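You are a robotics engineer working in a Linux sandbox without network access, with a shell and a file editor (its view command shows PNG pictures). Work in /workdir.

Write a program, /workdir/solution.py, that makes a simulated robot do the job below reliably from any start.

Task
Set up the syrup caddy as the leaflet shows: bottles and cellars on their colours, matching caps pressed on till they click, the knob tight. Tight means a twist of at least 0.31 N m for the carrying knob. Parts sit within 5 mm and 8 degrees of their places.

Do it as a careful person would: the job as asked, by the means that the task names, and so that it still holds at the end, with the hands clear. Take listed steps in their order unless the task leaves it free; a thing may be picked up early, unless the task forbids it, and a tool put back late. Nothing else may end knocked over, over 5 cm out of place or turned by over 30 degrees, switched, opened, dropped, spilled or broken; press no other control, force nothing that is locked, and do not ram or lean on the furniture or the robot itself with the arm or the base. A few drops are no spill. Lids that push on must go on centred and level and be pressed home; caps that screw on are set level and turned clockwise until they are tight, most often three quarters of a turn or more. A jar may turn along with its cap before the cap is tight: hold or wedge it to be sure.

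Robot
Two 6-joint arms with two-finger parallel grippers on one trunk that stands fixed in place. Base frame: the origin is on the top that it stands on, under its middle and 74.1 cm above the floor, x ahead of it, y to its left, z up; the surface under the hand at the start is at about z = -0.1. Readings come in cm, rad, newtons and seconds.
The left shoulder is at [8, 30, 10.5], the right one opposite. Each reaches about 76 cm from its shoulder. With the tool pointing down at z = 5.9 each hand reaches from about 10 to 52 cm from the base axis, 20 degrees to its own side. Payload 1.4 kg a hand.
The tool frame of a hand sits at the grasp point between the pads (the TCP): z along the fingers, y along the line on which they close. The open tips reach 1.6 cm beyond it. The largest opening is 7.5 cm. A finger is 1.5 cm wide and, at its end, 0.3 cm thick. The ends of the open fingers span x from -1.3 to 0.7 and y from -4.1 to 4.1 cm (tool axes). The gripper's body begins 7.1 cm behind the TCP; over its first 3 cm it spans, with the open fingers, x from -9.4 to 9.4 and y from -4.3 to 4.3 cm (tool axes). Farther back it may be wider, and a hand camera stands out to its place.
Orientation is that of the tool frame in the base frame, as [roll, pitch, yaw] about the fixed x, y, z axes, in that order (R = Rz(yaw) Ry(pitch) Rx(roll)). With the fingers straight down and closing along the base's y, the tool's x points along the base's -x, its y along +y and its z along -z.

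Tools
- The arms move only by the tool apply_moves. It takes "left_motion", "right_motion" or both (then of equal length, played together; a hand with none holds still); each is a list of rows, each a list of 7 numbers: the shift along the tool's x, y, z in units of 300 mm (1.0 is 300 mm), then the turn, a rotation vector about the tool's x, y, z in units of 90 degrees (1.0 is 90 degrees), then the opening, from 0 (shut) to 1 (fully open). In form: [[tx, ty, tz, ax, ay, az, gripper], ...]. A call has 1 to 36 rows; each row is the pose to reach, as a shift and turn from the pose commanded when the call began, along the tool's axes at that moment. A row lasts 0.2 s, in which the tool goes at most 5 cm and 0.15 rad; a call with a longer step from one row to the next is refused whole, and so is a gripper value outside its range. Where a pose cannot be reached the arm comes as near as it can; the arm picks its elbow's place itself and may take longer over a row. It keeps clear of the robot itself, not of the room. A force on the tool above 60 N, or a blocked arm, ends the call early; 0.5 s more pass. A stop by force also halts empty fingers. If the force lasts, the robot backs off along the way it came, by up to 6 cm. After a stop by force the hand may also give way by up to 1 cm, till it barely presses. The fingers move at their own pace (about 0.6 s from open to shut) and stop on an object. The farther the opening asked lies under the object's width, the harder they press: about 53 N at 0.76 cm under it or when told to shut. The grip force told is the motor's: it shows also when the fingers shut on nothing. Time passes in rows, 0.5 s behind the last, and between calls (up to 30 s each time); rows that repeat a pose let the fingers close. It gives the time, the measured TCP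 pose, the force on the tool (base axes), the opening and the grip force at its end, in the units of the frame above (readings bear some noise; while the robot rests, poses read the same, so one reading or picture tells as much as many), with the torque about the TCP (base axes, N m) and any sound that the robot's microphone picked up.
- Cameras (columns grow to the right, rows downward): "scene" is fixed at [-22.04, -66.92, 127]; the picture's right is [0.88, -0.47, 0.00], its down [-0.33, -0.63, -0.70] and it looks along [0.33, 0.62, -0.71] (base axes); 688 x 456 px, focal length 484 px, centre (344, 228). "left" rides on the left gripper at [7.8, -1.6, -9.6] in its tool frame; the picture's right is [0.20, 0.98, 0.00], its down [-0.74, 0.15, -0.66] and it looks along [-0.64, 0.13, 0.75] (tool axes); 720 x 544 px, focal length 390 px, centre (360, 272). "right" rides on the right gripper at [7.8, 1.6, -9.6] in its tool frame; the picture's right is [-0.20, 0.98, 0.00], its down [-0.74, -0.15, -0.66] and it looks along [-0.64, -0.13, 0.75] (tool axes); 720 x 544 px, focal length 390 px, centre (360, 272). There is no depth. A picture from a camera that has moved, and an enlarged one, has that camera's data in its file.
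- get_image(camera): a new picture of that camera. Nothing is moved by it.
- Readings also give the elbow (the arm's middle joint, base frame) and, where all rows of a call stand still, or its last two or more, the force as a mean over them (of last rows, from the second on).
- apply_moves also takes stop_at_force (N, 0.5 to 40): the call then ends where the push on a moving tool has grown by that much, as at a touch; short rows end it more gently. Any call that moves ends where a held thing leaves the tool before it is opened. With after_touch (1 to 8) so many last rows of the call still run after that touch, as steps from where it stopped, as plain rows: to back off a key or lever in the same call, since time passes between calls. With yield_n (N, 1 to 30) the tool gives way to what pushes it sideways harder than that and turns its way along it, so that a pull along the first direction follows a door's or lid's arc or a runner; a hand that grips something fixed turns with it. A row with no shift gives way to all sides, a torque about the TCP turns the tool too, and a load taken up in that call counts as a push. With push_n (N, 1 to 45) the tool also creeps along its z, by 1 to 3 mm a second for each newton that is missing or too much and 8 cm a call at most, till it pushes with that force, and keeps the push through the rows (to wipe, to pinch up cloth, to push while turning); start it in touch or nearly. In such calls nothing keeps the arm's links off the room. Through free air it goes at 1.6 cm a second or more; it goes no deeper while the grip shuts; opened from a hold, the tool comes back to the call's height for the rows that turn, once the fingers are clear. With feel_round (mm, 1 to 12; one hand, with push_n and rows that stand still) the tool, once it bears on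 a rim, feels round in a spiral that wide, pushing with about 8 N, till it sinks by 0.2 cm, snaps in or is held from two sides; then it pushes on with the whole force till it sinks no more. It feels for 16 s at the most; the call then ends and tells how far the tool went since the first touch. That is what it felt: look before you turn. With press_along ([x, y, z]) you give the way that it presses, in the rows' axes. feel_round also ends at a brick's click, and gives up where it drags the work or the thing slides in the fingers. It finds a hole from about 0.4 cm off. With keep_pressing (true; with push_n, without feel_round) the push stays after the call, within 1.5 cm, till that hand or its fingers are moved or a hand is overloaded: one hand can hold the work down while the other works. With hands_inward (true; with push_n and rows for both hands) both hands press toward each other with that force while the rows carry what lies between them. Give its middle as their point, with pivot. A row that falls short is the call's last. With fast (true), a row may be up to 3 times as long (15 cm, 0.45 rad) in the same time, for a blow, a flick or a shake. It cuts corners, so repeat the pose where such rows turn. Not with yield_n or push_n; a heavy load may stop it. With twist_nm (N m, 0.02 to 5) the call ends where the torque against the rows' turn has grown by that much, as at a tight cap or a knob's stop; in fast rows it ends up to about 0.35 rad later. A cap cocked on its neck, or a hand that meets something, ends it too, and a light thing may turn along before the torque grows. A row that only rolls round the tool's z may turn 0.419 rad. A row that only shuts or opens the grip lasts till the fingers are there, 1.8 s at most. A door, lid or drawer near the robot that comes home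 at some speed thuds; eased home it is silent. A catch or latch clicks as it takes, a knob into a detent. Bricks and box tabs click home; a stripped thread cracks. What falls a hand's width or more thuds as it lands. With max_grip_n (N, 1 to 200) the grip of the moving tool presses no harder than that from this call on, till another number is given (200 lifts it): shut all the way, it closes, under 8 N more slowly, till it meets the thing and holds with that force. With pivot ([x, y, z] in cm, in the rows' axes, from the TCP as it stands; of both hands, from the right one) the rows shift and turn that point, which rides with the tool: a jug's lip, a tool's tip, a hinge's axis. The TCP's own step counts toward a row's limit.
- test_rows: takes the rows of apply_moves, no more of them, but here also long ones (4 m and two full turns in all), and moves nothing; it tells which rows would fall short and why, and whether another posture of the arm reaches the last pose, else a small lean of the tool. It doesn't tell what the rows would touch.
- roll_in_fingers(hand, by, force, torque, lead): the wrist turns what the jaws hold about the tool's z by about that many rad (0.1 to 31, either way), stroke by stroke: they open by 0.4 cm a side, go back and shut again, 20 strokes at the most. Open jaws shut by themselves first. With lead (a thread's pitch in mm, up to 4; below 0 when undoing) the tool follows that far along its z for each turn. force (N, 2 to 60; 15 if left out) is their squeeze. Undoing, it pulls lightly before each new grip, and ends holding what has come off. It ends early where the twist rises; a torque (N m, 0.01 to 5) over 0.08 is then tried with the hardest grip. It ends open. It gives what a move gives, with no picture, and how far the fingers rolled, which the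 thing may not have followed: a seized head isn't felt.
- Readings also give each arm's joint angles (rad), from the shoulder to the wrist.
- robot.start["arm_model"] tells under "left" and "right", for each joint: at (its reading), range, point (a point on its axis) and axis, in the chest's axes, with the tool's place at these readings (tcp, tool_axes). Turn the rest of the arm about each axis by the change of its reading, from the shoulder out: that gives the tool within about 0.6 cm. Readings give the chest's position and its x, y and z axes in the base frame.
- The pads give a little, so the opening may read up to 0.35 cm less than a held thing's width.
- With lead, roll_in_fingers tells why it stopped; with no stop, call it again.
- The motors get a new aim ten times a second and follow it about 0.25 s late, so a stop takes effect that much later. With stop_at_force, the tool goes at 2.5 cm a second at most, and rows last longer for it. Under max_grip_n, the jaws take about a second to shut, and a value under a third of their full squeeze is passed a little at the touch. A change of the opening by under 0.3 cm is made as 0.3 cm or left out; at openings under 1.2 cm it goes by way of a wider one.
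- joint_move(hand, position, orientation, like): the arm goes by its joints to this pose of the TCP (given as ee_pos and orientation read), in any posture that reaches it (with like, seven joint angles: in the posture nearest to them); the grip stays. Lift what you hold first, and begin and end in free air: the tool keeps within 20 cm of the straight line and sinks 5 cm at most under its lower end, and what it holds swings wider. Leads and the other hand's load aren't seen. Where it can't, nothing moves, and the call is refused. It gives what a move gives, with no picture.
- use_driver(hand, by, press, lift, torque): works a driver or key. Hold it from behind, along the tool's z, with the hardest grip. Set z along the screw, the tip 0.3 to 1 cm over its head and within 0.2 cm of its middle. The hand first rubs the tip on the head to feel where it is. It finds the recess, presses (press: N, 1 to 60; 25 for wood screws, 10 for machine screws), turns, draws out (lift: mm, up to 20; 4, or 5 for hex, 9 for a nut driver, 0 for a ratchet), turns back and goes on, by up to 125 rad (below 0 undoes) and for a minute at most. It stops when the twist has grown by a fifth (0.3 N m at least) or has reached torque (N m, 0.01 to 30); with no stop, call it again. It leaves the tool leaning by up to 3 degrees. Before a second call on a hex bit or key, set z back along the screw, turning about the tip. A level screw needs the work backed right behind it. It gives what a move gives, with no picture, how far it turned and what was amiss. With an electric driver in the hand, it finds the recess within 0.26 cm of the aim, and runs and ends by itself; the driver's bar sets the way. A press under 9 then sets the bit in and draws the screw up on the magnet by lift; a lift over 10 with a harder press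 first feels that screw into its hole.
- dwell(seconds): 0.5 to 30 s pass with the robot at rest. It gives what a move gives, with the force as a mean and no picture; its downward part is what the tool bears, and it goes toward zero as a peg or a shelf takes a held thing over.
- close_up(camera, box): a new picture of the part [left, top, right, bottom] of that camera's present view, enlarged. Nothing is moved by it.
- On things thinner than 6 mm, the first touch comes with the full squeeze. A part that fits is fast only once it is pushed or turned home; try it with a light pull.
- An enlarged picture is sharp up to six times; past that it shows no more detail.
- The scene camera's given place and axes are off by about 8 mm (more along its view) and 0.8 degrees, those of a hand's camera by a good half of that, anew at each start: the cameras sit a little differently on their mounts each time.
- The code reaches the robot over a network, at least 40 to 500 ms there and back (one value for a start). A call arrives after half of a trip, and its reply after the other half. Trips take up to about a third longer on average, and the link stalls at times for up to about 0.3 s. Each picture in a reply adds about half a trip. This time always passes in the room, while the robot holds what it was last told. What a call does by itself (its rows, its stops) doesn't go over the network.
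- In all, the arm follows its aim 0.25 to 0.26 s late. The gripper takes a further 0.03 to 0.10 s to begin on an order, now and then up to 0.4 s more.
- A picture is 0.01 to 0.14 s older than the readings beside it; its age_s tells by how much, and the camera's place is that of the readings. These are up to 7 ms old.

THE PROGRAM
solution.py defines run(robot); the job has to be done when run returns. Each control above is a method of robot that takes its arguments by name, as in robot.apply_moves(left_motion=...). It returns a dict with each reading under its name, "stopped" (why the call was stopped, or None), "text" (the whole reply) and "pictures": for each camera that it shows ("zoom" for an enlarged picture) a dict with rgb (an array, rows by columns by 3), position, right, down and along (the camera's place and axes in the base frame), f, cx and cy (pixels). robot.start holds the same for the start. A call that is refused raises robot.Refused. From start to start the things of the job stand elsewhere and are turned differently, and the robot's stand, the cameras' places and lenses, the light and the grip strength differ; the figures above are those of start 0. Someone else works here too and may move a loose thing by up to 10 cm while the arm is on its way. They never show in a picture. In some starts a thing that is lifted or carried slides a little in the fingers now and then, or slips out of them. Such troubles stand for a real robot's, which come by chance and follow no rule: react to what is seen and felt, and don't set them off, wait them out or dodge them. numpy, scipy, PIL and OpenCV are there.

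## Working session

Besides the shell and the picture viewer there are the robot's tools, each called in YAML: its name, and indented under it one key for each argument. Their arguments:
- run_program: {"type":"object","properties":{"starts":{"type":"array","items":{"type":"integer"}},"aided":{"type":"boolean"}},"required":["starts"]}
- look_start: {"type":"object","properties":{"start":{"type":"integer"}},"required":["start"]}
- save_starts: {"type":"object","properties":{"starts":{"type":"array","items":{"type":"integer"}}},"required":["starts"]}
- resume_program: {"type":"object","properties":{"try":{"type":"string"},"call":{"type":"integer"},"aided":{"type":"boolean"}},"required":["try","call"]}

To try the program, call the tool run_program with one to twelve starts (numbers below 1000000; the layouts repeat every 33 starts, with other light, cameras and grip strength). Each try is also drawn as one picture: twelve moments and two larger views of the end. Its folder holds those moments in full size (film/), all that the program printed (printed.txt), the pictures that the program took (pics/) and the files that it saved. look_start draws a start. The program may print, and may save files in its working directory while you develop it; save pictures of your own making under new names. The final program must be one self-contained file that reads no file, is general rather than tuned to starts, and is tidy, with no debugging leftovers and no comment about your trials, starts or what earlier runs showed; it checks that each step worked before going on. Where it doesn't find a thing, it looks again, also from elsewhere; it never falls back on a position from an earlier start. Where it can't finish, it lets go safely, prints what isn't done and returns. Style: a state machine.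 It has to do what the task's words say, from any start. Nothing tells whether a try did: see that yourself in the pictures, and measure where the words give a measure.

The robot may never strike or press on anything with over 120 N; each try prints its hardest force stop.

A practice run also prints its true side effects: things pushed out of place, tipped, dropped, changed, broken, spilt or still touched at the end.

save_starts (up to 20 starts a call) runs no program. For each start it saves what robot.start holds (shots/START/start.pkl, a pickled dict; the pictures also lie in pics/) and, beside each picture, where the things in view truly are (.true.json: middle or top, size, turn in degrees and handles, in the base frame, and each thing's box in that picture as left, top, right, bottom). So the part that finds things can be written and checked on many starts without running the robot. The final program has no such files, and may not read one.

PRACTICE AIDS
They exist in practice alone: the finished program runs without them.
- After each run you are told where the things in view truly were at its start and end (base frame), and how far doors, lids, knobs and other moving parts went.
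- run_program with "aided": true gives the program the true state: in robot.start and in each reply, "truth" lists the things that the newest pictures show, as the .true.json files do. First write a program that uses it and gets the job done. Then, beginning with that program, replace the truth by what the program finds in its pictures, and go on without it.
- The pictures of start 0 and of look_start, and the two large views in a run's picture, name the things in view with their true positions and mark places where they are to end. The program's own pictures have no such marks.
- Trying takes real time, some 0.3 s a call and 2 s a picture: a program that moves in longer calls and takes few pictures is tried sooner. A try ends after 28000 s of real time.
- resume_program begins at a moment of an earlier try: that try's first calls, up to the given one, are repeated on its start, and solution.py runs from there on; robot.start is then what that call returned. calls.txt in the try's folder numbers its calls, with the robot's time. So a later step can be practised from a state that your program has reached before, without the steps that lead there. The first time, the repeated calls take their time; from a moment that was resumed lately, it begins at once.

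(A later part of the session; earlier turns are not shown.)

```bash
cd /workdir/dev; wc -l p*.py; cat p0_geom.py; cat p1_shapes.py
```

```text
   176 p0_geom.py
   286 p1_shapes.py
   175 p2_vision.py
   191 p3_calib.py
   325 p4_scene.py
   123 p5_arm.py
   365 p6_plan.py
   477 p7_job.py
  2118 total
import collections
import functools
import itertools

import cv2
import numpy as np
from scipy import ndimage
from scipy.sparse.csgraph import dijkstra
from scipy.spatial import ConvexHull
from scipy.spatial.transform import Rotation

# Lengths are in cm, angles in rad; poses are 4 x 4 matrices.
DEG = np.pi / 180
UP = np.array([0.0, 0.0, 1.0])
HANDS = ("left", "right")
JOINT_LEVERS = np.array([35, 35, 35, 25, 25, 25])    # about how far the hand goes per rad of each joint


# ---------------------------------------------------------------- geometry

def unit(v):
    v = np.asarray(v, float)
    return v / np.maximum(np.linalg.norm(v, axis=-1, keepdims=True), 1e-12)


def wrap(angle, period=2 * np.pi):
    return (angle + period / 2) % period - period / 2


def shift(x=0.0, y=0.0, z=0.0):
    """A pure translation; the arguments may be arrays."""
    xyz = np.stack(np.broadcast_arrays(x, y, z), -1)
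    T = np.broadcast_to(np.eye(4), xyz.shape[:-1] + (4, 4)).copy()
    T[..., :3, 3] = xyz
    return T


def turn(axis, angle):
    """A pure rotation about the x (0), y (1) or z (2) axis; the angle may be an array."""
    c, s = np.cos(angle), np.sin(angle)
    T = np.broadcast_to(np.eye(4), np.shape(c) + (4, 4)).copy()
    i, j = (axis + 1) % 3, (axis + 2) % 3
    T[..., i, i], T[..., j, j], T[..., i, j], T[..., j, i] = c, c, -s, s
    return T


def from_vector(v):
    """The poses with translation v[:3] and rotation vector v[3:]."""
    v = np.array(v, float)
    T = shift(v[..., 0], v[..., 1], v[..., 2])
    T[..., :3, :3] = Rotation.from_rotvec(v[..., 3:6]).as_matrix()
    return T


def to_vector(T):
    return np.concatenate([T[..., :3, 3], Rotation.from_matrix(T[..., :3, :3]).as_rotvec()], -1)


def small_vector(T):
    """A quicker to_vector for poses that turn only a little."""
    return np.concatenate([T[..., :3, 3], (T[..., (2, 0, 1), (1, 2, 0)] - T[..., (1, 2, 0), (2, 0, 1)]) / 2], -1)


def inverse(T):
    out = np.array(T)
    out[..., :3, :3] = np.swapaxes(T[..., :3, :3], -1, -2)
    out[..., :3, 3] = -np.einsum("...ij,...j->...i", out[..., :3, :3], T[..., :3, 3])
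    return out


def apply(T, points):
    points = np.asarray(points, float)
    if points.ndim == 1:
        return T[..., :3, :3] @ points + T[..., :3, 3]
    return points @ np.swapaxes(T[..., :3, :3], -1, -2) + T[..., None, :3, 3]


def adjoint(T):
    """Carries a small motion (shift, turn) from the frame T into its parent frame."""
    (x, y, z), out = T[:3, 3], np.zeros((6, 6))
    out[:3, :3] = out[3:, 3:] = T[:3, :3]
    out[:3, 3:] = np.array([[0, -z, y], [z, 0, -x], [-y, x, 0]]) @ T[:3, :3]
    return out


def spread(shifts, turns_in_degrees):
    """The covariance of a pose that is uncertain by so much along and about its axes."""
    return np.diag(np.r_[np.broadcast_to(shifts, 3), np.broadcast_to(turns_in_degrees, 3) * DEG] ** 2)


def lean_of(T):
    return np.arccos(np.clip(T[2, 2], -1, 1))


def yaw_of(T):
    return np.arctan2(T[1, 0], T[0, 0])


def upright(T, z):
    """The pose stood upright at this height."""
    return shift(T[0, 3], T[1, 3], z) @ turn(2, yaw_of(T))


def from_stretch(points, a, b):
    """The distances of points from the stretch between a and b."""
    along = np.subtract(b, a)
    share = np.clip(((points - a) * along).sum(-1) / np.maximum((along * along).sum(-1), 1e-9), 0, 1)
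    return np.linalg.norm(points - a - share[..., None] * along, axis=-1)


def hand_turn(yaw, tilt):
    """Fingers down, swung forward by tilt towards the heading yaw; they close level."""
    return turn(2, yaw) @ turn(1, np.pi - np.asarray(tilt))


def read_pose(reply, hand):
    T = shift(*reply[hand + "_ee_pos"])
    T[:3, :3] = Rotation.from_euler("xyz", reply[hand + "_orientation"]).as_matrix()
    return T


# -------------------------------------------------------------- kinematics

class Chain:
    """One arm: base yaw, shoulder, elbow, wrist pitch, wrist yaw and roll."""

    def __init__(self, start, hand):
        model = start["arm_model"][hand]
        at, point = np.array(model["at"]), np.array(model["point"]) + start["chest position"]
        axes = np.array(model["tool_axes"])
        tcp = np.array(model["tcp"]) + start["chest position"]
        self.foot = np.r_[point[0, :2], 0.0]
        self.shoulder = np.array([np.linalg.norm(point[1, :2] - point[0, :2]), 0.0, point[1, 2]])
        self.upper = np.linalg.norm(point[3] - point[1])
        self.fore = np.linalg.norm(point[4] - point[3])
        self.bend = np.arccos(unit(point[3] - point[1]) @ unit(point[4] - point[3])) - at[3]
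        self.wrist = (point[5] - point[4]) @ axes[2]
        self.tool = np.array([(tcp - point[6]) @ axes[0], 0.0, (tcp - point[5]) @ axes[2]])
        span = np.array(model["range"])
        self.high = np.array([2.4, span[1, 1], span[3, 1], span[4, 1], np.ptp(span[5]) / 2, span[6, 1]])
        self.low = np.array([-2.4, span[1, 0], 0.2 - self.bend, span[4, 0], -self.high[4], span[6, 0]])

    def frames(self, q):
        """The frames at the shoulder, elbow, wrist pitch, wrist centre and tool."""
        q = np.moveaxis(np.asarray(q, float), -1, 0)
        shoulder = shift(*self.foot) @ turn(2, q[0]) @ shift(*self.shoulder) @ turn(1, q[1])
        elbow = shoulder @ shift(z=self.upper) @ turn(1, q[2] + self.bend)
        pitch = elbow @ shift(z=self.fore) @ turn(1, q[3] - self.bend)
        centre = pitch @ shift(z=self.wrist) @ turn(0, q[4])
        return shoulder, elbow, pitch, centre, centre @ turn(2, q[5]) @ shift(*self.tool)

    def forward(self, q):
        return self.frames(q)[-1]

    def solve(self, T):
        """The joints for tool poses; out of reach gives an elbow angle below its limit."""
        centre = apply(T, -self.tool) - self.foot
        yaw = np.arctan2(centre[..., 1], centre[..., 0])
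        R = (turn(2, -yaw) @ T)[..., :3, :3]
        pitch = np.arctan2(R[..., 0, 2], R[..., 2, 2]) % (2 * np.pi)
        side = -np.arcsin(np.clip(R[..., 1, 2], -1, 1))
        roll = np.arctan2(R[..., 1, 0], R[..., 1, 1])
        x = np.hypot(centre[..., 0], centre[..., 1]) - self.shoulder[0] - self.wrist * np.sin(pitch)
        z = centre[..., 2] - self.shoulder[2] - self.wrist * np.cos(pitch)
        cosine = (x * x + z * z - self.upper ** 2 - self.fore ** 2) / (2 * self.upper * self.fore)
        fold = np.arccos(np.clip(cosine, -1, 1))
        lift = np.arctan2(x, z) - np.arctan2(self.fore * np.sin(fold), self.upper + self.fore * np.cos(fold))
        elbow = fold - self.bend - np.maximum(cosine - 1, 0)
        return np.stack([yaw, lift, elbow, pitch - lift - fold + self.bend, side, roll], -1)

    def within(self, q, margin):
        return np.clip(q, self.low + margin, self.high - margin)

    def room(self, q):
        """How far the joints are from their nearest limit."""
        return np.minimum(q - self.low, self.high - q).min(-1)
from p0_geom import *  # DEV


# ------------------------------------------------------------------ shapes

# How the colour changes across an edge, from outside a painted face to inside it.
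TINT = {None: (0, 0, 0), "red": (0.9, -0.7, -0.3), "green": (-1.0, 0.8, 0.2), "blue": (-0.7, -0.3, 1.0),
        "yellow": (0.55, 0.45, -1.0), "black": (-0.58, -0.58, -0.58), "white": (0.58, 0.58, 0.58)}
# Hue, its tolerance and the least saturation of the paints.
PAINT = {"red": (358, 17, 0.4), "yellow": (48, 13, 0.5), "green": (143, 35, 0.22), "blue": (222, 20, 0.3)}

# The caddy's frame is at the foot of its post, on top of its base; its slot lies towards +y.
BASE_HEIGHT = 1.2
POST_TOP, POST_SHOULDER = 13.3, 11.8
SLOT_Y, SLOT_TOP = 7.7, 1.35
SPOTS = {"green": (6.0, 3.1), "blue": (-6.0, 3.1), "red": (6.0, -3.1), "yellow": (-6.0, -3.1),
         "black": (0.0, 4.0), "white": (0.0, -4.0)}
SHORT_SPACER, LONG_SPACER, PLATE_HUB, PLATE_THICKNESS, BOTTLE_HEIGHT = 2.6, 6.1, 3.2, 0.4, 9.6
KNOB_SEAT, CAP_SEAT = SHORT_SPACER + PLATE_HUB + LONG_SPACER, 8.4
THREAD_PITCH, TIGHT = 0.125, 0.31    # cm per turn of the knob; N m
TRAY_FLOOR, TRAY_RIBS, TRAY_RIMS = 0.4, 1.3, (1.1, 1.6)


def circle(n):
    angle = (np.arange(n) + 0.5) * 2 * np.pi / n
    return np.stack([np.cos(angle), np.sin(angle), np.zeros(n)], 1)


class Solid:
    """A convex body; round holes along z let the sight through."""

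    def __init__(self, corners, holes=()):
        self.corners, self.holes = np.array(corners, float), holes
        self.hull = ConvexHull(self.corners)
        self.planes = np.unique(self.hull.equations.round(4), axis=0)

    @classmethod
    def box(cls, xs, ys, zs, holes=()):
        return cls(list(itertools.product(xs, ys, zs)), holes)

    @classmethod
    def lathe(cls, *profile):
        return cls(np.vstack([circle(12) * r * 1.02 + UP * z for r, z in profile]))

    def distance(self, points):
        return (self.planes[:, :3] @ points.reshape(-1, 3).T + self.planes[:, 3:]).max(0).reshape(points.shape[:-1])

    def hides(self, eye, points, grow):
        """Whether the body, grown by so much, lies between the eye and each point."""
        start = points @ self.planes[:, :3].T + self.planes[:, 3] - grow
        rate = (eye - points) @ self.planes[:, :3].T
        cross = -start / np.where(np.abs(rate) < 1e-9, 1e-9, rate)
        enter = np.where(rate < -1e-9, cross, 0.0).max(1)
        leave = np.where(rate >= -1e-9, cross, 1.0).min(1)
        hidden = enter < leave
        for x, y, radius in self.holes:
            ends = [points + t[:, None] * (eye - points) for t in (enter, np.maximum(enter, leave))]
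            hidden &= np.maximum(*[np.hypot(p[:, 0] - x, p[:, 1] - y) for p in ends]) > radius - grow
        return hidden

    def skin(self, spacing):
        """The corners, and points about so far apart over the surface."""
        points = []
        for a, b, c in self.corners[self.hull.simplices]:
            n = int(2 * max(np.linalg.norm(side) for side in (b - a, c - a, c - b)) / spacing) + 1
            points += [a + (b - a) * i / n + (c - a) * j / n for i in range(n + 1) for j in range(n + 1 - i)]
        points = np.array(points)
        cells = np.round(points / spacing)
        order = np.argsort(np.linalg.norm(points / spacing - cells, axis=1))
        return np.vstack([self.corners, points[order][np.unique(cells[order], axis=0, return_index=True)[1]]])


class Shape:
    """What a thing looks like (its edges and painted faces) and the room it takes."""

    def __init__(self, *solids, symmetry=0.0, crisp=1.0):
        self.solids = solids
        self.symmetry = symmetry    # the turn after which it looks the same again; 0 if it is round
        self.crisp = crisp          # the share of its edges that shows at best
        self.corners = np.vstack([solid.corners for solid in solids])
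        self.low, self.high = self.corners.min(0), self.corners.max(0)
        self.middle = (self.low + self.high) / 2
        self.reach = np.linalg.norm(self.corners - self.middle, axis=1).max()
        self.edges, self.flanks, self.faces, self.clues = [], [], np.zeros((0, 9)), []

    def add_edge(self, points, along, outward, tint, facing):
        """An edge; facing 1 or -1 keeps only its near or its far part."""
        size = np.ones((len(points), 1))
        self.edges.append(np.hstack([points, along * size, outward * size, TINT[tint] * size, facing * size]))
        return self

    def ring(self, r, z, tint=None, at=(0, 0), outward=(1, 0), facing=0, n=36, clue=False):
        radial = circle(n)
        if clue:
            self.clue(None, r, z, at)
        return self.add_edge(np.r_[at, z] + r * radial, np.cross(UP, radial),
                             outward[0] * radial + outward[1] * UP, tint, facing)

    def line(self, a, b, outward, tint=None, facing=0, n=8):
        steps, along = (np.arange(n)[:, None] + 1.0) / (n + 1), np.subtract(b, a)
        return self.add_edge(a + steps * along, unit(along), unit(outward), tint, facing)

    def frame(self, half_x, half_y, z, tint=None, y=0.0, n=(8, 8)):
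        for s in (-1, 1):
            self.line((-half_x, y + s * half_y, z), (half_x, y + s * half_y, z), (0, s, 0), tint, n=n[0])
            self.line((s * half_x, y - half_y, z), (s * half_x, y + half_y, z), (s, 0, 0), tint, n=n[1])
        return self

    def flank(self, r0, z0, r1, z1, tint=None, n=6):
        """The two outlines of a cone or cylinder."""
        steps = (np.arange(n) + 0.5) / n
        self.flanks.append((r0 + steps * (r1 - r0), z0 + steps * (z1 - z0), (r1 - r0) / (z1 - z0), tint))
        return self

    def add_face(self, points, normals, paint):
        size = np.ones((len(points), 1))
        self.faces = np.vstack([self.faces, np.hstack([points, normals * size, PAINT[paint] * size])])
        return self

    def face(self, paint, r, z, at=(0, 0), side=False):
        return self.add_face(np.r_[at, z] + r * circle(16), circle(16) if side else UP, paint)

    def clue(self, paint, r, z, at=(0, 0)):
        """What to search the table for: a level ring or, with a paint, the near side of a band."""
        self.clues.append(((paint, r, z), np.r_[at, 0.0]))
        return self

    def outline(self, eye):
        """Points on the edges as seen from the eye, with their direction, outward normal and tint."""
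        rows = np.vstack(self.edges)
        level = np.cross(rows[:, 3:6], UP)
        level *= np.where((level * rows[:, 6:9]).sum(1) < -1e-6, -1, 1)[:, None]
        rows = [rows[rows[:, 12] * ((eye - rows[:, :3]) * level).sum(1) >= 0, :12]]
        away, bearing = np.hypot(eye[0], eye[1]), np.arctan2(eye[1], eye[0])
        for r, z, slope, tint in self.flanks:
            cosine = (r[0] + slope * (eye[2] - z[0])) / max(away, 1e-6)
            for side in (-1, 1) if abs(cosine) < 0.9 else ():
                radial = turn(2, bearing + side * np.arccos(cosine))[:3, 0]
                rest = np.r_[unit(slope * radial + UP), unit(radial - slope * UP), TINT[tint]]
                rows.append(np.hstack([np.outer(r, radial) + np.outer(z, UP), np.tile(rest, (len(r), 1))]))
        return np.vstack(rows)

    def hides(self, eye, points, grow):
        rays, to_middle = unit(points - eye), self.middle - eye
        close = to_middle @ to_middle - (rays @ to_middle) ** 2 < (self.reach + 0.5) ** 2
        hidden = np.zeros(len(points), bool)
        if close.any():
            hidden[close] = np.any([solid.hides(eye, points[close], grow) for solid in self.solids], 0)
        return hidden

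    def distance(self, points):
        return np.min([solid.distance(points) for solid in self.solids], 0)

    @functools.lru_cache(maxsize=None)
    def skin(self, spacing):
        points = np.vstack([solid.skin(spacing) for solid in self.solids])
        return points[self.distance(points) > -0.05]


def carried(pose, rows, directions):
    """Rows that begin with a point and so many directions, in the pose's parent frame."""
    turned = [rows[:, 3 * k:3 * k + 3] @ pose[:3, :3].T for k in range(1, directions + 1)]
    return np.hstack([apply(pose, rows[:, :3]), *turned, rows[:, 3 * directions + 3:]])


class Group(Shape):
    """Several shapes that move as one; the members are (shape, pose in the group) pairs."""

    def __init__(self, members):
        super().__init__(Solid(np.vstack([apply(pose, shape.corners) for shape, pose in members])),
                         symmetry=2 * np.pi, crisp=0.8)
        self.members = members
        self.faces = np.vstack([carried(pose, shape.faces, 1) for shape, pose in members])
        self.clues = [((paint, r, round(z + pose[2, 3], 1)), apply(pose, at))
                      for shape, pose in members for (paint, r, z), at in shape.clues]

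    def outline(self, eye):
        parts = [carried(pose, shape.outline(apply(inverse(pose), eye)), 2) for shape, pose in self.members]
        rows, own = np.vstack(parts), np.repeat(np.eye(len(parts), dtype=bool), [len(part) for part in parts], 1)
        return rows[~(self.shades(eye, rows[:, :3], 0.12) & ~own).any(0)]

    def shades(self, eye, points, grow):
        """Whether each member hides each point."""
        return np.array([shape.hides(apply(inverse(pose), eye), apply(inverse(pose), points), grow)
                         for shape, pose in self.members])

    def hides(self, eye, points, grow):
        return self.shades(eye, points, grow).any(0)


def caddy_shape():
    shape = Shape(Solid.box((-9.5, 9.5), (-6.7, 6.7), (-BASE_HEIGHT, 0)),
                  Solid.box((-0.6, 0.6), (-0.6, 0.6), (0, POST_SHOULDER)),
                  Solid.lathe((0.39, POST_SHOULDER), (0.39, POST_TOP)),
                  Solid.box((-3.4, 3.4), (SLOT_Y - 0.54, SLOT_Y + 0.54), (-BASE_HEIGHT, SLOT_TOP)),
                  symmetry=2 * np.pi)
    for colour, at in SPOTS.items():
        shape.ring(2.183 if colour in PAINT else 1.44, 0, colour, at, n=40 if colour in PAINT else 24)
        if colour in PAINT:
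            shape.face(colour, 1.5, 0, at).clue(colour, 0, 0, at)
    for x, y in itertools.product((-0.58, 0.58), repeat=2):
        shape.line((x, y, 5), (x, y, POST_SHOULDER), (x, y, 0), n=6)
    shape.frame(3.12, 0.28, SLOT_TOP, "black", SLOT_Y, (16, 4)).frame(3.39, 0.535, SLOT_TOP, None, SLOT_Y, (16, 5))
    return shape.flank(0.38, POST_SHOULDER + 0.1, 0.38, POST_TOP - 0.2, n=3)


def spacer_shape(height):
    shape = Shape(Solid.lathe((1.29, 0), (1.29, height - 0.05)))
    shape.ring(1.265, height, "white", clue=True).ring(0.91, height - 0.09, "black", clue=True)
    return shape.flank(1.3, 0.1, 1.3, height - 0.1, n=int(2 * height) + 1).ring(1.3, 0.03, facing=1)


def plate_shape():
    holes = [(*at, 2.43 if colour in PAINT else 1.63) for colour, at in SPOTS.items()]
    shape = Shape(Solid.box((-9.2, 9.2), (-6.3, 6.3), (0, PLATE_THICKNESS), holes),
                  Solid.lathe((1.3, PLATE_THICKNESS), (1.3, PLATE_HUB)), symmetry=np.pi)
    for x, y, r in holes:
        shape.ring(r, PLATE_THICKNESS, at=(x, y), n=32 if r > 2 else 24, clue=True)
    shape.frame(9.2, 6.3, PLATE_THICKNESS, n=(20, 14))
    return shape.frame(0.62, 0.62, PLATE_HUB, "black", n=(4, 4)).ring(1.3, PLATE_HUB, n=16)


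def cellar_shape():
    shape = Shape(Solid.lathe((1.5, 0), (1.5, 5.55)), Solid.lathe((1.35, 5.55), (1.35, 6.76), (0.8, 7.37)), crisp=0.8)
    shape.ring(0.8, 7.37, n=24, clue=True).ring(1.35, 6.76, clue=True).ring(1.35, 5.55, facing=1)
    shape.ring(1.5, 5.55, clue=True).flank(1.35, 5.6, 1.35, 6.7, n=3)
    return shape.flank(1.5, 0.2, 1.5, 5.4, n=12).ring(1.5, 0.03, facing=1, n=24)


def knob_shape():
    shape = Shape(Solid.lathe((1.3, 0), (1.3, 1.87)), Solid.lathe((1.8, 1.87), (1.8, 3.38), (1.3, 3.88)))
    shape.ring(1.3, 3.88, clue=True).ring(1.8, 3.38, facing=1).ring(1.8, 3.38, "red", facing=-1, clue=True)
    shape.ring(1.8, 1.87, facing=1).ring(1.3, 0, "red", facing=1)
    shape.flank(1.8, 1.87, 1.8, 3.38, "red").flank(1.3, 0, 1.3, 1.8, "red").flank(1.8, 3.38, 1.3, 3.88, "red", n=2)
    return shape.face("red", 1.57, 3.66).face("red", 1.85, 2.6, side=True).clue("red", 0, 3.0)


def bottle_shape(colour):
    shape = Shape(Solid.lathe((2.3, 0), (2.3, 6.8), (1.45, 8.1)), Solid.lathe((1.45, 8.1), (1.45, 9.55)), crisp=0.9)
    shape.ring(2.34, 6.61, colour, outward=(0.01, 1), facing=1, n=56)
    shape.ring(2.34, 3.5, colour, outward=(0.01, -1), facing=1, n=56).flank(2.34, 3.5, 2.34, 6.6, colour, n=4)
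    shape.ring(1.455, 9.57, clue=True, n=24).ring(1.15, 9.57, n=16).flank(1.455, 8.2, 1.455, 9.3, n=3)
    for z in (3.85, 6.25):
        shape.face(colour, 2.36, z, side=True).clue(colour, 2.34, z)
    return shape


def cap_shape(colour):
    shape = Shape(Solid.lathe((1.9, 0), (1.9, 1.56), (0.57, 1.96)), Solid.lathe((0.57, 1.96), (0.3, 3.28)))
    shape.ring(1.9, 1.56, facing=1, n=48).ring(1.9, 1.56, colour, facing=-1, n=48, clue=True)
    shape.ring(1.9, 0, colour, facing=1, n=48).ring(0.3, 3.28, n=12)
    shape.flank(1.925, 0.1, 1.925, 1.5, colour, n=4).flank(0.57, 1.96, 0.3, 3.28, n=4)
    return shape.face(colour, 1.4, 1.75).face(colour, 1.96, 0.8, side=True).clue(colour, 0, 1.3)


def sign_shape():
    shape = Shape(Solid.box((-3, 3), (-0.2, 0.2), (0, 7.5)), symmetry=np.pi)
    for s in (-1, 1):
        y = 0.2 * s
        shape.line((-3, y, 7.5), (3, y, 7.5), (0, s, 0), "white", n=14)
        shape.line((2.98 * s, -0.2, 7.5), (2.98 * s, 0.2, 7.5), (s, 0, 0), n=3)
        shape.line((2.98 * s, -0.2, 0), (2.98 * s, 0.2, 0), (s, 0, 0), facing=1, n=3)
        shape.line((-3, y, 6.5), (3, y, 6.5), (0, 0.01 * s, 1), "white", facing=1, n=14)
        for x in (-2.98, 2.98):
            shape.line((x, y, 1.2), (x, y, 6.4), (x, 0, 0), n=11)
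        shape.add_face(np.linspace((-2.5, 1.1 * y, 7), (2.5, 1.1 * y, 7), 8), (0, s, 0), "red")
    for x in np.linspace(-2.6, 2.6, 7):
        shape.clue("white", 0.01, 7.5, (x, 0))
    return shape


# A finger's sections in the tool frame: z, its front and back along x, and its thickness.
FINGER = ((1.6, 0.5, -0.75, 0.27), (-1.35, 0.72, -3.2, 0.75), (-4.2, 0.85, -6.2, 2.1), (-5.2, 0.9, -9.5, 2.6),
          (-7.0, 0.95, -9.5, 2.6))
FULL_OPENING = 7.5
PAD = np.array([-0.25, 0.0, 0.8])   # the point between the pads where things are held


@functools.lru_cache(maxsize=None)
def hand_shape(opening):
    """The gripper's body and its fingers."""
    solids = [Solid.box((-9.4, 0.6), (-4.3, 4.3), (-8.9, -6.4)), Solid.box((-9.2, -7.0), (-1.4, 1.4), (-10.7, -8.9))]
    for side, sections in itertools.product((-1, 1), zip(FINGER, FINGER[1:])):
        solids.append(Solid([(x, side * (opening / 2 + y), z) for z, front, back, thick in sections
                             for x in (front, back) for y in (0, thick)]))
    return Shape(*solids)
```

```bash
cd /workdir/dev; cat p2_vision.py; cat p3_calib.py
```

```text
from p1_shapes import *  # DEV


# ------------------------------------------------------------------ vision

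def camera_pose(picture):
    T = shift(*picture["position"])
    u, _, vt = np.linalg.svd(np.array([picture[axis] for axis in ("right", "down", "along")]).T)
    T[:3, :3] = u @ vt
    return T


class Fit:
    """A shape's pose in a camera's frame, and how well the picture bears it out."""

    def __init__(self, pose, seen=0, quality=0.0, rows=None):
        self.pose, self.seen, self.quality = pose, seen, quality
        self.rows = rows    # its evidence: six weighted equations for a small change of the pose


class View:
    """A picture, and the fitting of shapes to its edges. Poses here are in the camera's frame."""

    def __init__(self, picture):
        self.rgb = picture["rgb"]
        self.f, self.centre = picture["f"], np.array([picture["cx"], picture["cy"]]) - 0.5
        self.size = np.array(self.rgb.shape[1::-1])

    @functools.lru_cache(maxsize=18)
    def layer(self, blur):
        return cv2.GaussianBlur(self.rgb.astype(np.float32), (0, 0), blur)

    def project(self, points):
        return points[..., :2] / np.maximum(points[..., 2:], 0.1) * self.f + self.centre

    def free(self, blocker):
        """A mask of the picture that is 1 where the blocker does not hide the view."""
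        u, v = np.meshgrid(*[np.arange(3.5, size, 8) for size in self.size])
        rays = np.c_[(np.c_[u.ravel(), v.ravel()] - self.centre) / self.f, np.ones(u.size)]
        mask = self.visible(40 * rays, [blocker]).reshape(u.shape).astype(np.float32)
        return cv2.resize(cv2.erode(mask, np.ones((3, 3))), tuple(self.size))

    def inside(self, uv, border=3):
        return ((uv > border) & (uv < self.size - 1 - border)).all(-1)

    def sample(self, uv, blur=0.8):
        flat = uv.reshape(-1, uv.shape[-2], 2).astype(np.float32)
        colours = cv2.remap(self.layer(blur), flat, None, cv2.INTER_LINEAR, borderMode=cv2.BORDER_REPLICATE)
        return colours.reshape(uv.shape[:-1] + (3,))

    def visible(self, points, blockers, own=None):
        """Which of these points show; own is the (shape, pose) that they lie on."""
        clear = self.inside(self.project(points)) & (points[:, 2] > 2)
        for shape, pose, grow in list(blockers) + ([(*own, -0.06)] if own else []):
            if clear.any():
                local = inverse(pose)
                clear[clear] = ~shape.hides(local[:3, 3], apply(local, points[clear]), grow)
        return clear

    def outline(self, shape, pose, blockers):
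        rows = shape.outline(inverse(pose)[:3, 3])
        return rows[self.visible(apply(pose, rows[:, :3]), blockers, (shape, pose))]

    def trace(self, rows, pose):
        """The edge points in the picture, with their directions along and across."""
        uv = self.project(apply(pose, rows[:, :3]))
        along = unit(self.project(apply(pose, rows[:, :3] + 0.01 * rows[:, 3:6])) - uv)
        across = along[..., ::-1] * (-1, 1)
        outward = self.project(apply(pose, rows[:, :3] + 0.01 * rows[:, 6:9])) - uv
        return uv, along, across * np.where((across * outward).sum(-1) < 0, -1, 1)[..., None]

    @staticmethod
    def contrast(inner, outer, tint):
        step = inner - outer
        return np.where(tint.any(-1), (step * tint).sum(-1), np.sqrt((step * step).sum(-1)))

    def search(self, shape, pose, blockers, offsets, step):
        """The poses among pose @ offsets (about step cm apart) whose edges agree best with the picture."""
        rows = self.outline(shape, pose, blockers)
        if len(rows) < 8:
            return [pose]
        rows = rows[np.linspace(0, len(rows) - 1, min(len(rows), 90)).astype(int)]
        pixels = step * self.f / np.linalg.norm(apply(pose, shape.middle))
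        blur = 0.8 * 2 ** int(np.clip(np.round(np.log2(pixels / 2.0)), 0, 3))
        poses = pose @ offsets
        _, along, across = self.trace(rows, pose)
        uv = self.project(apply(poses, rows[:, :3]))
        inner, outer, ahead, behind = (self.sample(uv + d * blur, blur) for d in (-across, across, along, -along))
        normal, tangent = self.contrast(inner, outer, rows[:, 9:]), np.linalg.norm(ahead - behind, axis=-1)
        floor = 2.0 + 0.03 * (inner + outer).sum(-1) / 3
        score = (np.maximum(normal - 0.7 * tangent, 0) / (np.abs(normal) + floor) * self.inside(uv)).mean(1)
        best = []
        for _ in range(3):
            k = score.argmax()
            best.append(poses[k])
            score[np.abs(uv - uv[k]).max((1, 2)) < 2.2 * pixels] = -1
        return best

    def find_edges(self, rows, pose, reach):
        """The strongest edge within reach pixels of each point."""
        uv, along, across = self.trace(rows, pose)
        steps = np.arange(-reach - 1, reach + 1.1, 0.5)
        line = uv[:, None] + steps[:, None] * across[:, None]
        before, middle, after = (self.sample(line + k * along[:, None]) for k in (-1.2, 0, 1.2))
        colour = (before + middle + after) / 3
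        strength = self.contrast(colour[:, :-2], colour[:, 2:], rows[:, None, 9:])
        steps = steps[1:-1]
        peak = (strength[:, 1:-1] >= strength[:, :-2]) & (strength[:, 1:-1] >= strength[:, 2:])
        k = (np.sqrt(np.maximum(strength[:, 1:-1], 0)) * peak * np.exp(-0.5 * (steps[1:-1] / reach) ** 2)).argmax(1) + 1
        i = np.arange(len(k))
        a, b, c = strength[i, k - 1], strength[i, k], strength[i, k + 1]
        offset = steps[k] + 0.5 * np.clip(0.5 * (a - c) / np.minimum(a - 2 * b + c, -1e-6), -1, 1)
        sideways = np.linalg.norm(after[i, k + 1] - before[i, k + 1], axis=1) / 2.4
        clean = peak[i, k - 1] & (b > 2.5 + 0.02 * colour[i, k + 1].mean(1)) & (b > 1.7 * sideways)
        return uv + offset[:, None] * across, across, clean

    def fit(self, shape, pose, blockers, covariance, expected=None, reach=4.0):
        """Refine a pose on the edges; the covariance tells how far it may lie from the expected one."""
        expected = pose if expected is None else expected
        scale = self.f / np.linalg.norm(apply(pose, shape.middle))
        noise = 0.45 + 0.008 * scale
        prior = np.zeros((7, 7))
        prior[:6, :6], prior[6, 6] = np.linalg.inv(covariance), (0.5 * noise) ** -2
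        swell = 0.0
        for stage, window in enumerate((reach * noise * 1.6, 4.0 * noise, 3.0 * noise)):
            if stage < 2:
                rows = self.outline(shape, pose, blockers)
            if len(rows) < 8:
                return Fit(pose)
            edge, across, clean = self.find_edges(rows, pose, window)
            for _ in range(3):
                points = apply(pose, rows[:, :3])
                miss = ((self.project(points) - edge) * across).sum(1) + swell
                pull = np.c_[across, -(across * points[:, :2]).sum(1) / points[:, 2]] * self.f / points[:, 2:]
                pull = pull @ pose[:3, :3]
                slope = np.c_[pull, np.cross(rows[:, :3], pull), np.ones(len(rows))]
                weight = clean / (1 + (miss / (0.25 * window)) ** 2) / noise ** 2
                state = np.r_[to_vector(inverse(expected) @ pose), swell]
                change = -np.linalg.solve(slope.T @ (weight[:, None] * slope) + prior,
                                          slope.T @ (weight * miss) + prior @ state)
                pose, swell = pose @ from_vector(change[:6]), swell + change[6]
        miss += slope @ change
        matched = clean & (np.abs(miss) < 1.3 * noise)
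        system = np.c_[slope[:, 6], slope[:, :6], miss] * np.sqrt(weight)[:, None]
        system = np.vstack([system, np.r_[1, np.zeros(6), swell] * np.sqrt(prior[6, 6])])
        quality = matched.mean() / shape.crisp * min(1.0, self.painted(shape, pose, blockers) / 0.5)
        return Fit(pose, len(rows), quality, np.linalg.qr(system, mode="r")[1:7, 1:])

    def locate(self, shape, pose, blockers, covariance, offsets, step):
        """Search round a pose, then refine the best candidates."""
        fits = [self.fit(shape, start, blockers, covariance, pose)
                for start in self.search(shape, pose, blockers, offsets, step)]
        most = max(fit.seen for fit in fits)
        return max(fits, key=lambda fit: fit.quality * min(1.0, fit.seen / (0.8 * most + 1)))

    def painted(self, shape, pose, blockers):
        """The share of the shape's painted faces that shows the right colour."""
        rows = shape.faces[(unit(inverse(pose)[:3, 3] - shape.faces[:, :3]) * shape.faces[:, 3:6]).sum(1) > 0.33]
        rows = rows[self.visible(apply(pose, rows[:, :3]), blockers, (shape, pose))]
        if len(rows) < 5:
            return 1.0
        return has_paint(self.sample(self.project(apply(pose, rows[:, :3]))[None]), *rows[:, 6:].T).mean()


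def has_paint(rgb, middle, tolerance, least):
    hue, saturation, value = np.moveaxis(cv2.cvtColor(rgb / 255, cv2.COLOR_RGB2HSV), -1, 0)
    return (np.abs(wrap(hue - middle, 360)) < tolerance) & (saturation > least) & (value > 0.1)


def grid(step, x=0.0, y=0.0, z=0.0, pitch=0.0, yaw=0.0, lever=5.0, about=(0, 0, 0)):
    """Pose offsets up to these bounds, about step cm apart for points at the lever's distance."""
    axes = [np.arange(-np.floor(bound / size + 0.5), np.floor(bound / size + 0.5) + 1) * size
            for bound, size in zip((x, y, z, 0, pitch, yaw), [step] * 3 + [step / lever] * 3)]
    offsets = from_vector(np.stack(np.meshgrid(*axes), -1).reshape(-1, 6))
    return shift(*about) @ offsets @ inverse(shift(*about))
from p2_vision import *  # DEV


# ------------------------------------------------------------- calibration

class ArmModel:
    """Where an arm's tool and camera truly are for given motor readings; z = 0 is the table top."""

    # Joint offsets, camera mount, stand, sag per N m and play: what to expect, and how surely.
    USUAL = np.r_[np.zeros(14), 0.6, np.r_[0, -0.8, 0, 0.05, 0.11, 0.22, 1.1, -0.08, 0, 0, 0, -0.04, -0.03] * DEG]
    DOUBT = np.r_[np.r_[0.5, 0.5, 0.8, 3.0, 1.5, 3.0] * DEG, [0.6] * 3, [0.45 * DEG] * 3,
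                  0.15, 0.15, 0.6, [0.45 * DEG] * 3, np.r_[0.03, 0.05, 0.12, 0.35, [0.03] * 6] * DEG]

    def __init__(self, start, hand):
        self.chain = Chain(start, hand)
        self.mount = inverse(read_pose(start, hand)) @ camera_pose(start["pictures"][hand])
        self.home = self.chain.solve(read_pose(start, hand))
        self.errors = self.USUAL.copy()

    def load(self, q):
        """The torques (N m) that the arm's own weight puts on its joints."""
        frames = self.chain.frames(q)
        at = [frame[..., :3, 3] for frame in frames]
        centres = [(at[k] + at[k + 1]) / 2 for k in range(3)] + [at[3], apply(frames[4], (-3.6, 0, -9))]
        torque = np.zeros(np.shape(q))
        for k, axis in enumerate((1, 1, 1, 0)):
            for mass, centre in zip((1.5, 1.0, 0.47, 0.4, 0.6)[k:], centres[k:]):
                torque[..., k + 1] += (np.cross(centre - at[k], -0.0981 * mass * UP) * frames[k][..., :3, axis]).sum(-1)
        return torque

    def bend(self, q, lag, errors):
        """How far the joints truly are from their readings."""
        sag = np.zeros(errors.shape[:-1] + (6,))
        sag[..., 1:5] = errors[..., 18:22]
        return errors[..., :6] + sag * self.load(q) + errors[..., 22:28] * np.tanh(lag / 0.002)

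    def base(self, errors):
        """Carries the bent arm's frames into the table's; the tool's place reads about true where it starts."""
        read, bent = (self.chain.forward(self.home + off)[..., :3, 3] for off in (0, self.bend(self.home, 0.0, errors)))
        return shift(*read) @ from_vector(errors[..., 12:18]) @ shift(*-bent.T)

    def frames(self, q, lag=0.0):
        base = self.base(self.errors)
        return [base @ frame for frame in self.chain.frames(q + self.bend(q, lag, self.errors))]

    def tool(self, q, lag=0.0):
        return self.frames(q, lag)[-1]

    def eye(self):
        """The camera in the tool frame."""
        return self.mount @ from_vector(self.errors[6:12])

    def joints_for(self, T):
        """The readings at which the tool is truly at T."""
        true = self.chain.solve(inverse(self.base(self.errors)) @ T)
        return true - self.bend(true - self.errors[:6], 0.0, self.errors)

    def room(self, q):
        """How far both the readings and the true joints are from their limits."""
        true = self.chain.solve(shift(z=-self.errors[14]) @ self.tool(q))
        return np.minimum(self.chain.room(q), self.chain.room(true))

    def cameras(self, q, lag):
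        """The camera's poses at these readings, and how they move with each of the errors."""
        errors = self.errors + np.vstack([np.zeros(28), 1e-5 * np.eye(28)])
        q, lag = q[:, None], lag[:, None]
        poses = (self.base(errors) @ self.chain.forward(q + self.bend(q, lag, errors))
                 @ self.mount @ from_vector(errors[:, 6:12]))
        return poses[:, 0], small_vector(inverse(poses[:, :1]) @ poses[:, 1:]).swapaxes(1, 2) / 1e-5


class Landmark:
    """The place of a thing for as long as it rests."""

    def __init__(self, pose, covariance):
        self.pose, self.expected, self.covariance = pose, pose, covariance


class Shot:
    """A hand camera's picture, with the arm's readings and the landmarks found in it."""

    def __init__(self, picture, model, aim, opening):
        self.view, self.model, self.opening = View(picture), model, round(opening, 1)
        self.q = model.chain.solve(camera_pose(picture) @ inverse(model.mount))
        self.lag = aim - self.q
        self.sightings = {}
        self.slip = np.eye(4)   # how the camera stood off the calibration in this one picture

    def camera(self):
        return self.model.tool(self.q, self.lag) @ self.model.eye()

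    def own_hand(self):
        return hand_shape(self.opening), inverse(self.model.eye()), 0.2

    def correction(self):
        """Takes true poses near this view to those that the calibration will report there."""
        return self.camera() @ inverse(self.camera() @ self.slip)


class Calibration:
    """Adjusts both arms' errors and the landmarks to all that the hand cameras have seen."""

    VIEW_NOISE = spread(0.04, 0.08)
    SHAPE_NOISE = spread(0.015, 0.1)

    def __init__(self, start):
        self.models = {hand: ArmModel(start, hand) for hand in HANDS}
        self.shots = []
        self.adjust(robust=False)

    def soften(self, fit):
        """A fit's evidence, less the part that flaws of the shape could account for."""
        slope = fit.rows[:, :6]
        return np.linalg.solve(np.linalg.cholesky(np.eye(6) + slope @ self.SHAPE_NOISE @ slope.T), fit.rows)

    def add(self, shot, fits):
        """fits maps landmarks to their fits in the shot."""
        if fits and not shot.sightings:
            self.shots.append(shot)
        shot.sightings.update({mark: [inverse(fit.pose), self.soften(fit), 1.0] for mark, fit in fits.items()})
        for k in range(3 if fits else 0):
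            self.adjust(robust=k > 1)

    def doubt(self, shot, mark):
        """The covariance of a landmark's pose as this shot should show it."""
        cameras, motions = shot.model.cameras(shot.q[None], shot.lag[None])
        by_camera = -adjoint(inverse(mark.pose) @ cameras[0])
        slope = np.zeros((6, len(self.covariance)))
        slope[:, self.columns[shot.model]] = by_camera @ motions[0]
        rest = by_camera @ self.VIEW_NOISE @ by_camera.T
        if mark in self.columns:
            slope[:, self.columns[mark]] = np.eye(6)
        else:
            rest = rest + mark.covariance
        return slope @ self.covariance @ slope.T + rest

    def surprise(self, fit, pose, covariance):
        """How unlikely (chi squared) a fit is for a thing that was expected at the pose."""
        rows = self.soften(fit)
        off = rows[:, :6] @ to_vector(inverse(fit.pose) @ pose) + rows[:, 6]
        return off @ np.linalg.solve(np.eye(6) + rows[:, :6] @ covariance @ rows[:, :6].T, off)

    def adjust(self, robust):
        marks = list(dict.fromkeys(mark for shot in self.shots for mark in shot.sightings))
        self.columns = {model: np.arange(28) + 28 * k for k, model in enumerate(self.models.values())}
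        self.columns.update({mark: np.arange(6) + 56 + 6 * k for k, mark in enumerate(marks)})
        size = 56 + 6 * len(marks)
        normal, gradient, slips = np.zeros((size, size)), np.zeros(size), []
        for mark in marks:
            cols, sureness = self.columns[mark], np.linalg.inv(mark.covariance)
            normal[np.ix_(cols, cols)] = sureness
            gradient[cols] = sureness @ to_vector(inverse(mark.expected) @ mark.pose)
        for model in self.models.values():
            own, shots = self.columns[model], [shot for shot in self.shots if shot.model is model]
            normal[own, own] = model.DOUBT ** -2
            gradient[own] = (model.errors - model.USUAL) / model.DOUBT ** 2
            if not shots:
                continue
            cameras, motions = model.cameras(np.array([s.q for s in shots]), np.array([s.lag for s in shots]))
            for shot, camera, motion in zip(shots, cameras, motions):
                by_camera, by_marks, miss = self.linearise(camera, shot.sightings, robust)
                system = np.c_[by_camera @ motion, by_marks, miss]
                weighted = np.linalg.solve(np.eye(len(miss)) + by_camera @ self.VIEW_NOISE @ by_camera.T, system)
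                cols = np.concatenate([own] + [self.columns[mark] for mark in shot.sightings])
                normal[np.ix_(cols, cols)] += system[:, :-1].T @ weighted[:, :-1]
                gradient[cols] += system[:, :-1].T @ weighted[:, -1]
                slips.append((shot, cols, -self.VIEW_NOISE @ by_camera.T @ weighted))
        self.covariance = np.linalg.inv(normal)
        change = -self.covariance @ gradient
        for model in self.models.values():
            model.errors = model.errors + change[self.columns[model]]
        for mark in marks:
            mark.pose = mark.pose @ from_vector(change[self.columns[mark]])
        for shot, cols, slip in slips:
            shot.slip = from_vector(slip @ np.r_[change[cols], 1])

    def linearise(self, camera, sightings, robust):
        count = 6 * len(sightings)
        by_camera, by_marks, miss = np.zeros((count, 6)), np.zeros((count, count)), np.zeros(count)
        unturn = inverse(camera)
        for k, (mark, sighting) in enumerate(sightings.items()):
            unfit, rows, _ = sighting
            pose = unturn @ mark.pose
            off = rows[:, :6] @ small_vector(unfit @ pose) + rows[:, 6]
            slope = -rows[:, :6] @ adjoint(inverse(pose))
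            if robust:
                misfit = off @ np.linalg.solve(np.eye(6) + slope @ self.VIEW_NOISE @ slope.T, off)
                sighting[2] = (1 + misfit / 15) ** -0.5
            part = slice(6 * k, 6 * k + 6)
            by_camera[part], by_marks[part, part], miss[part] = (sighting[2] * x for x in (slope, rows[:, :6], off))
        return by_camera, by_marks, miss
```

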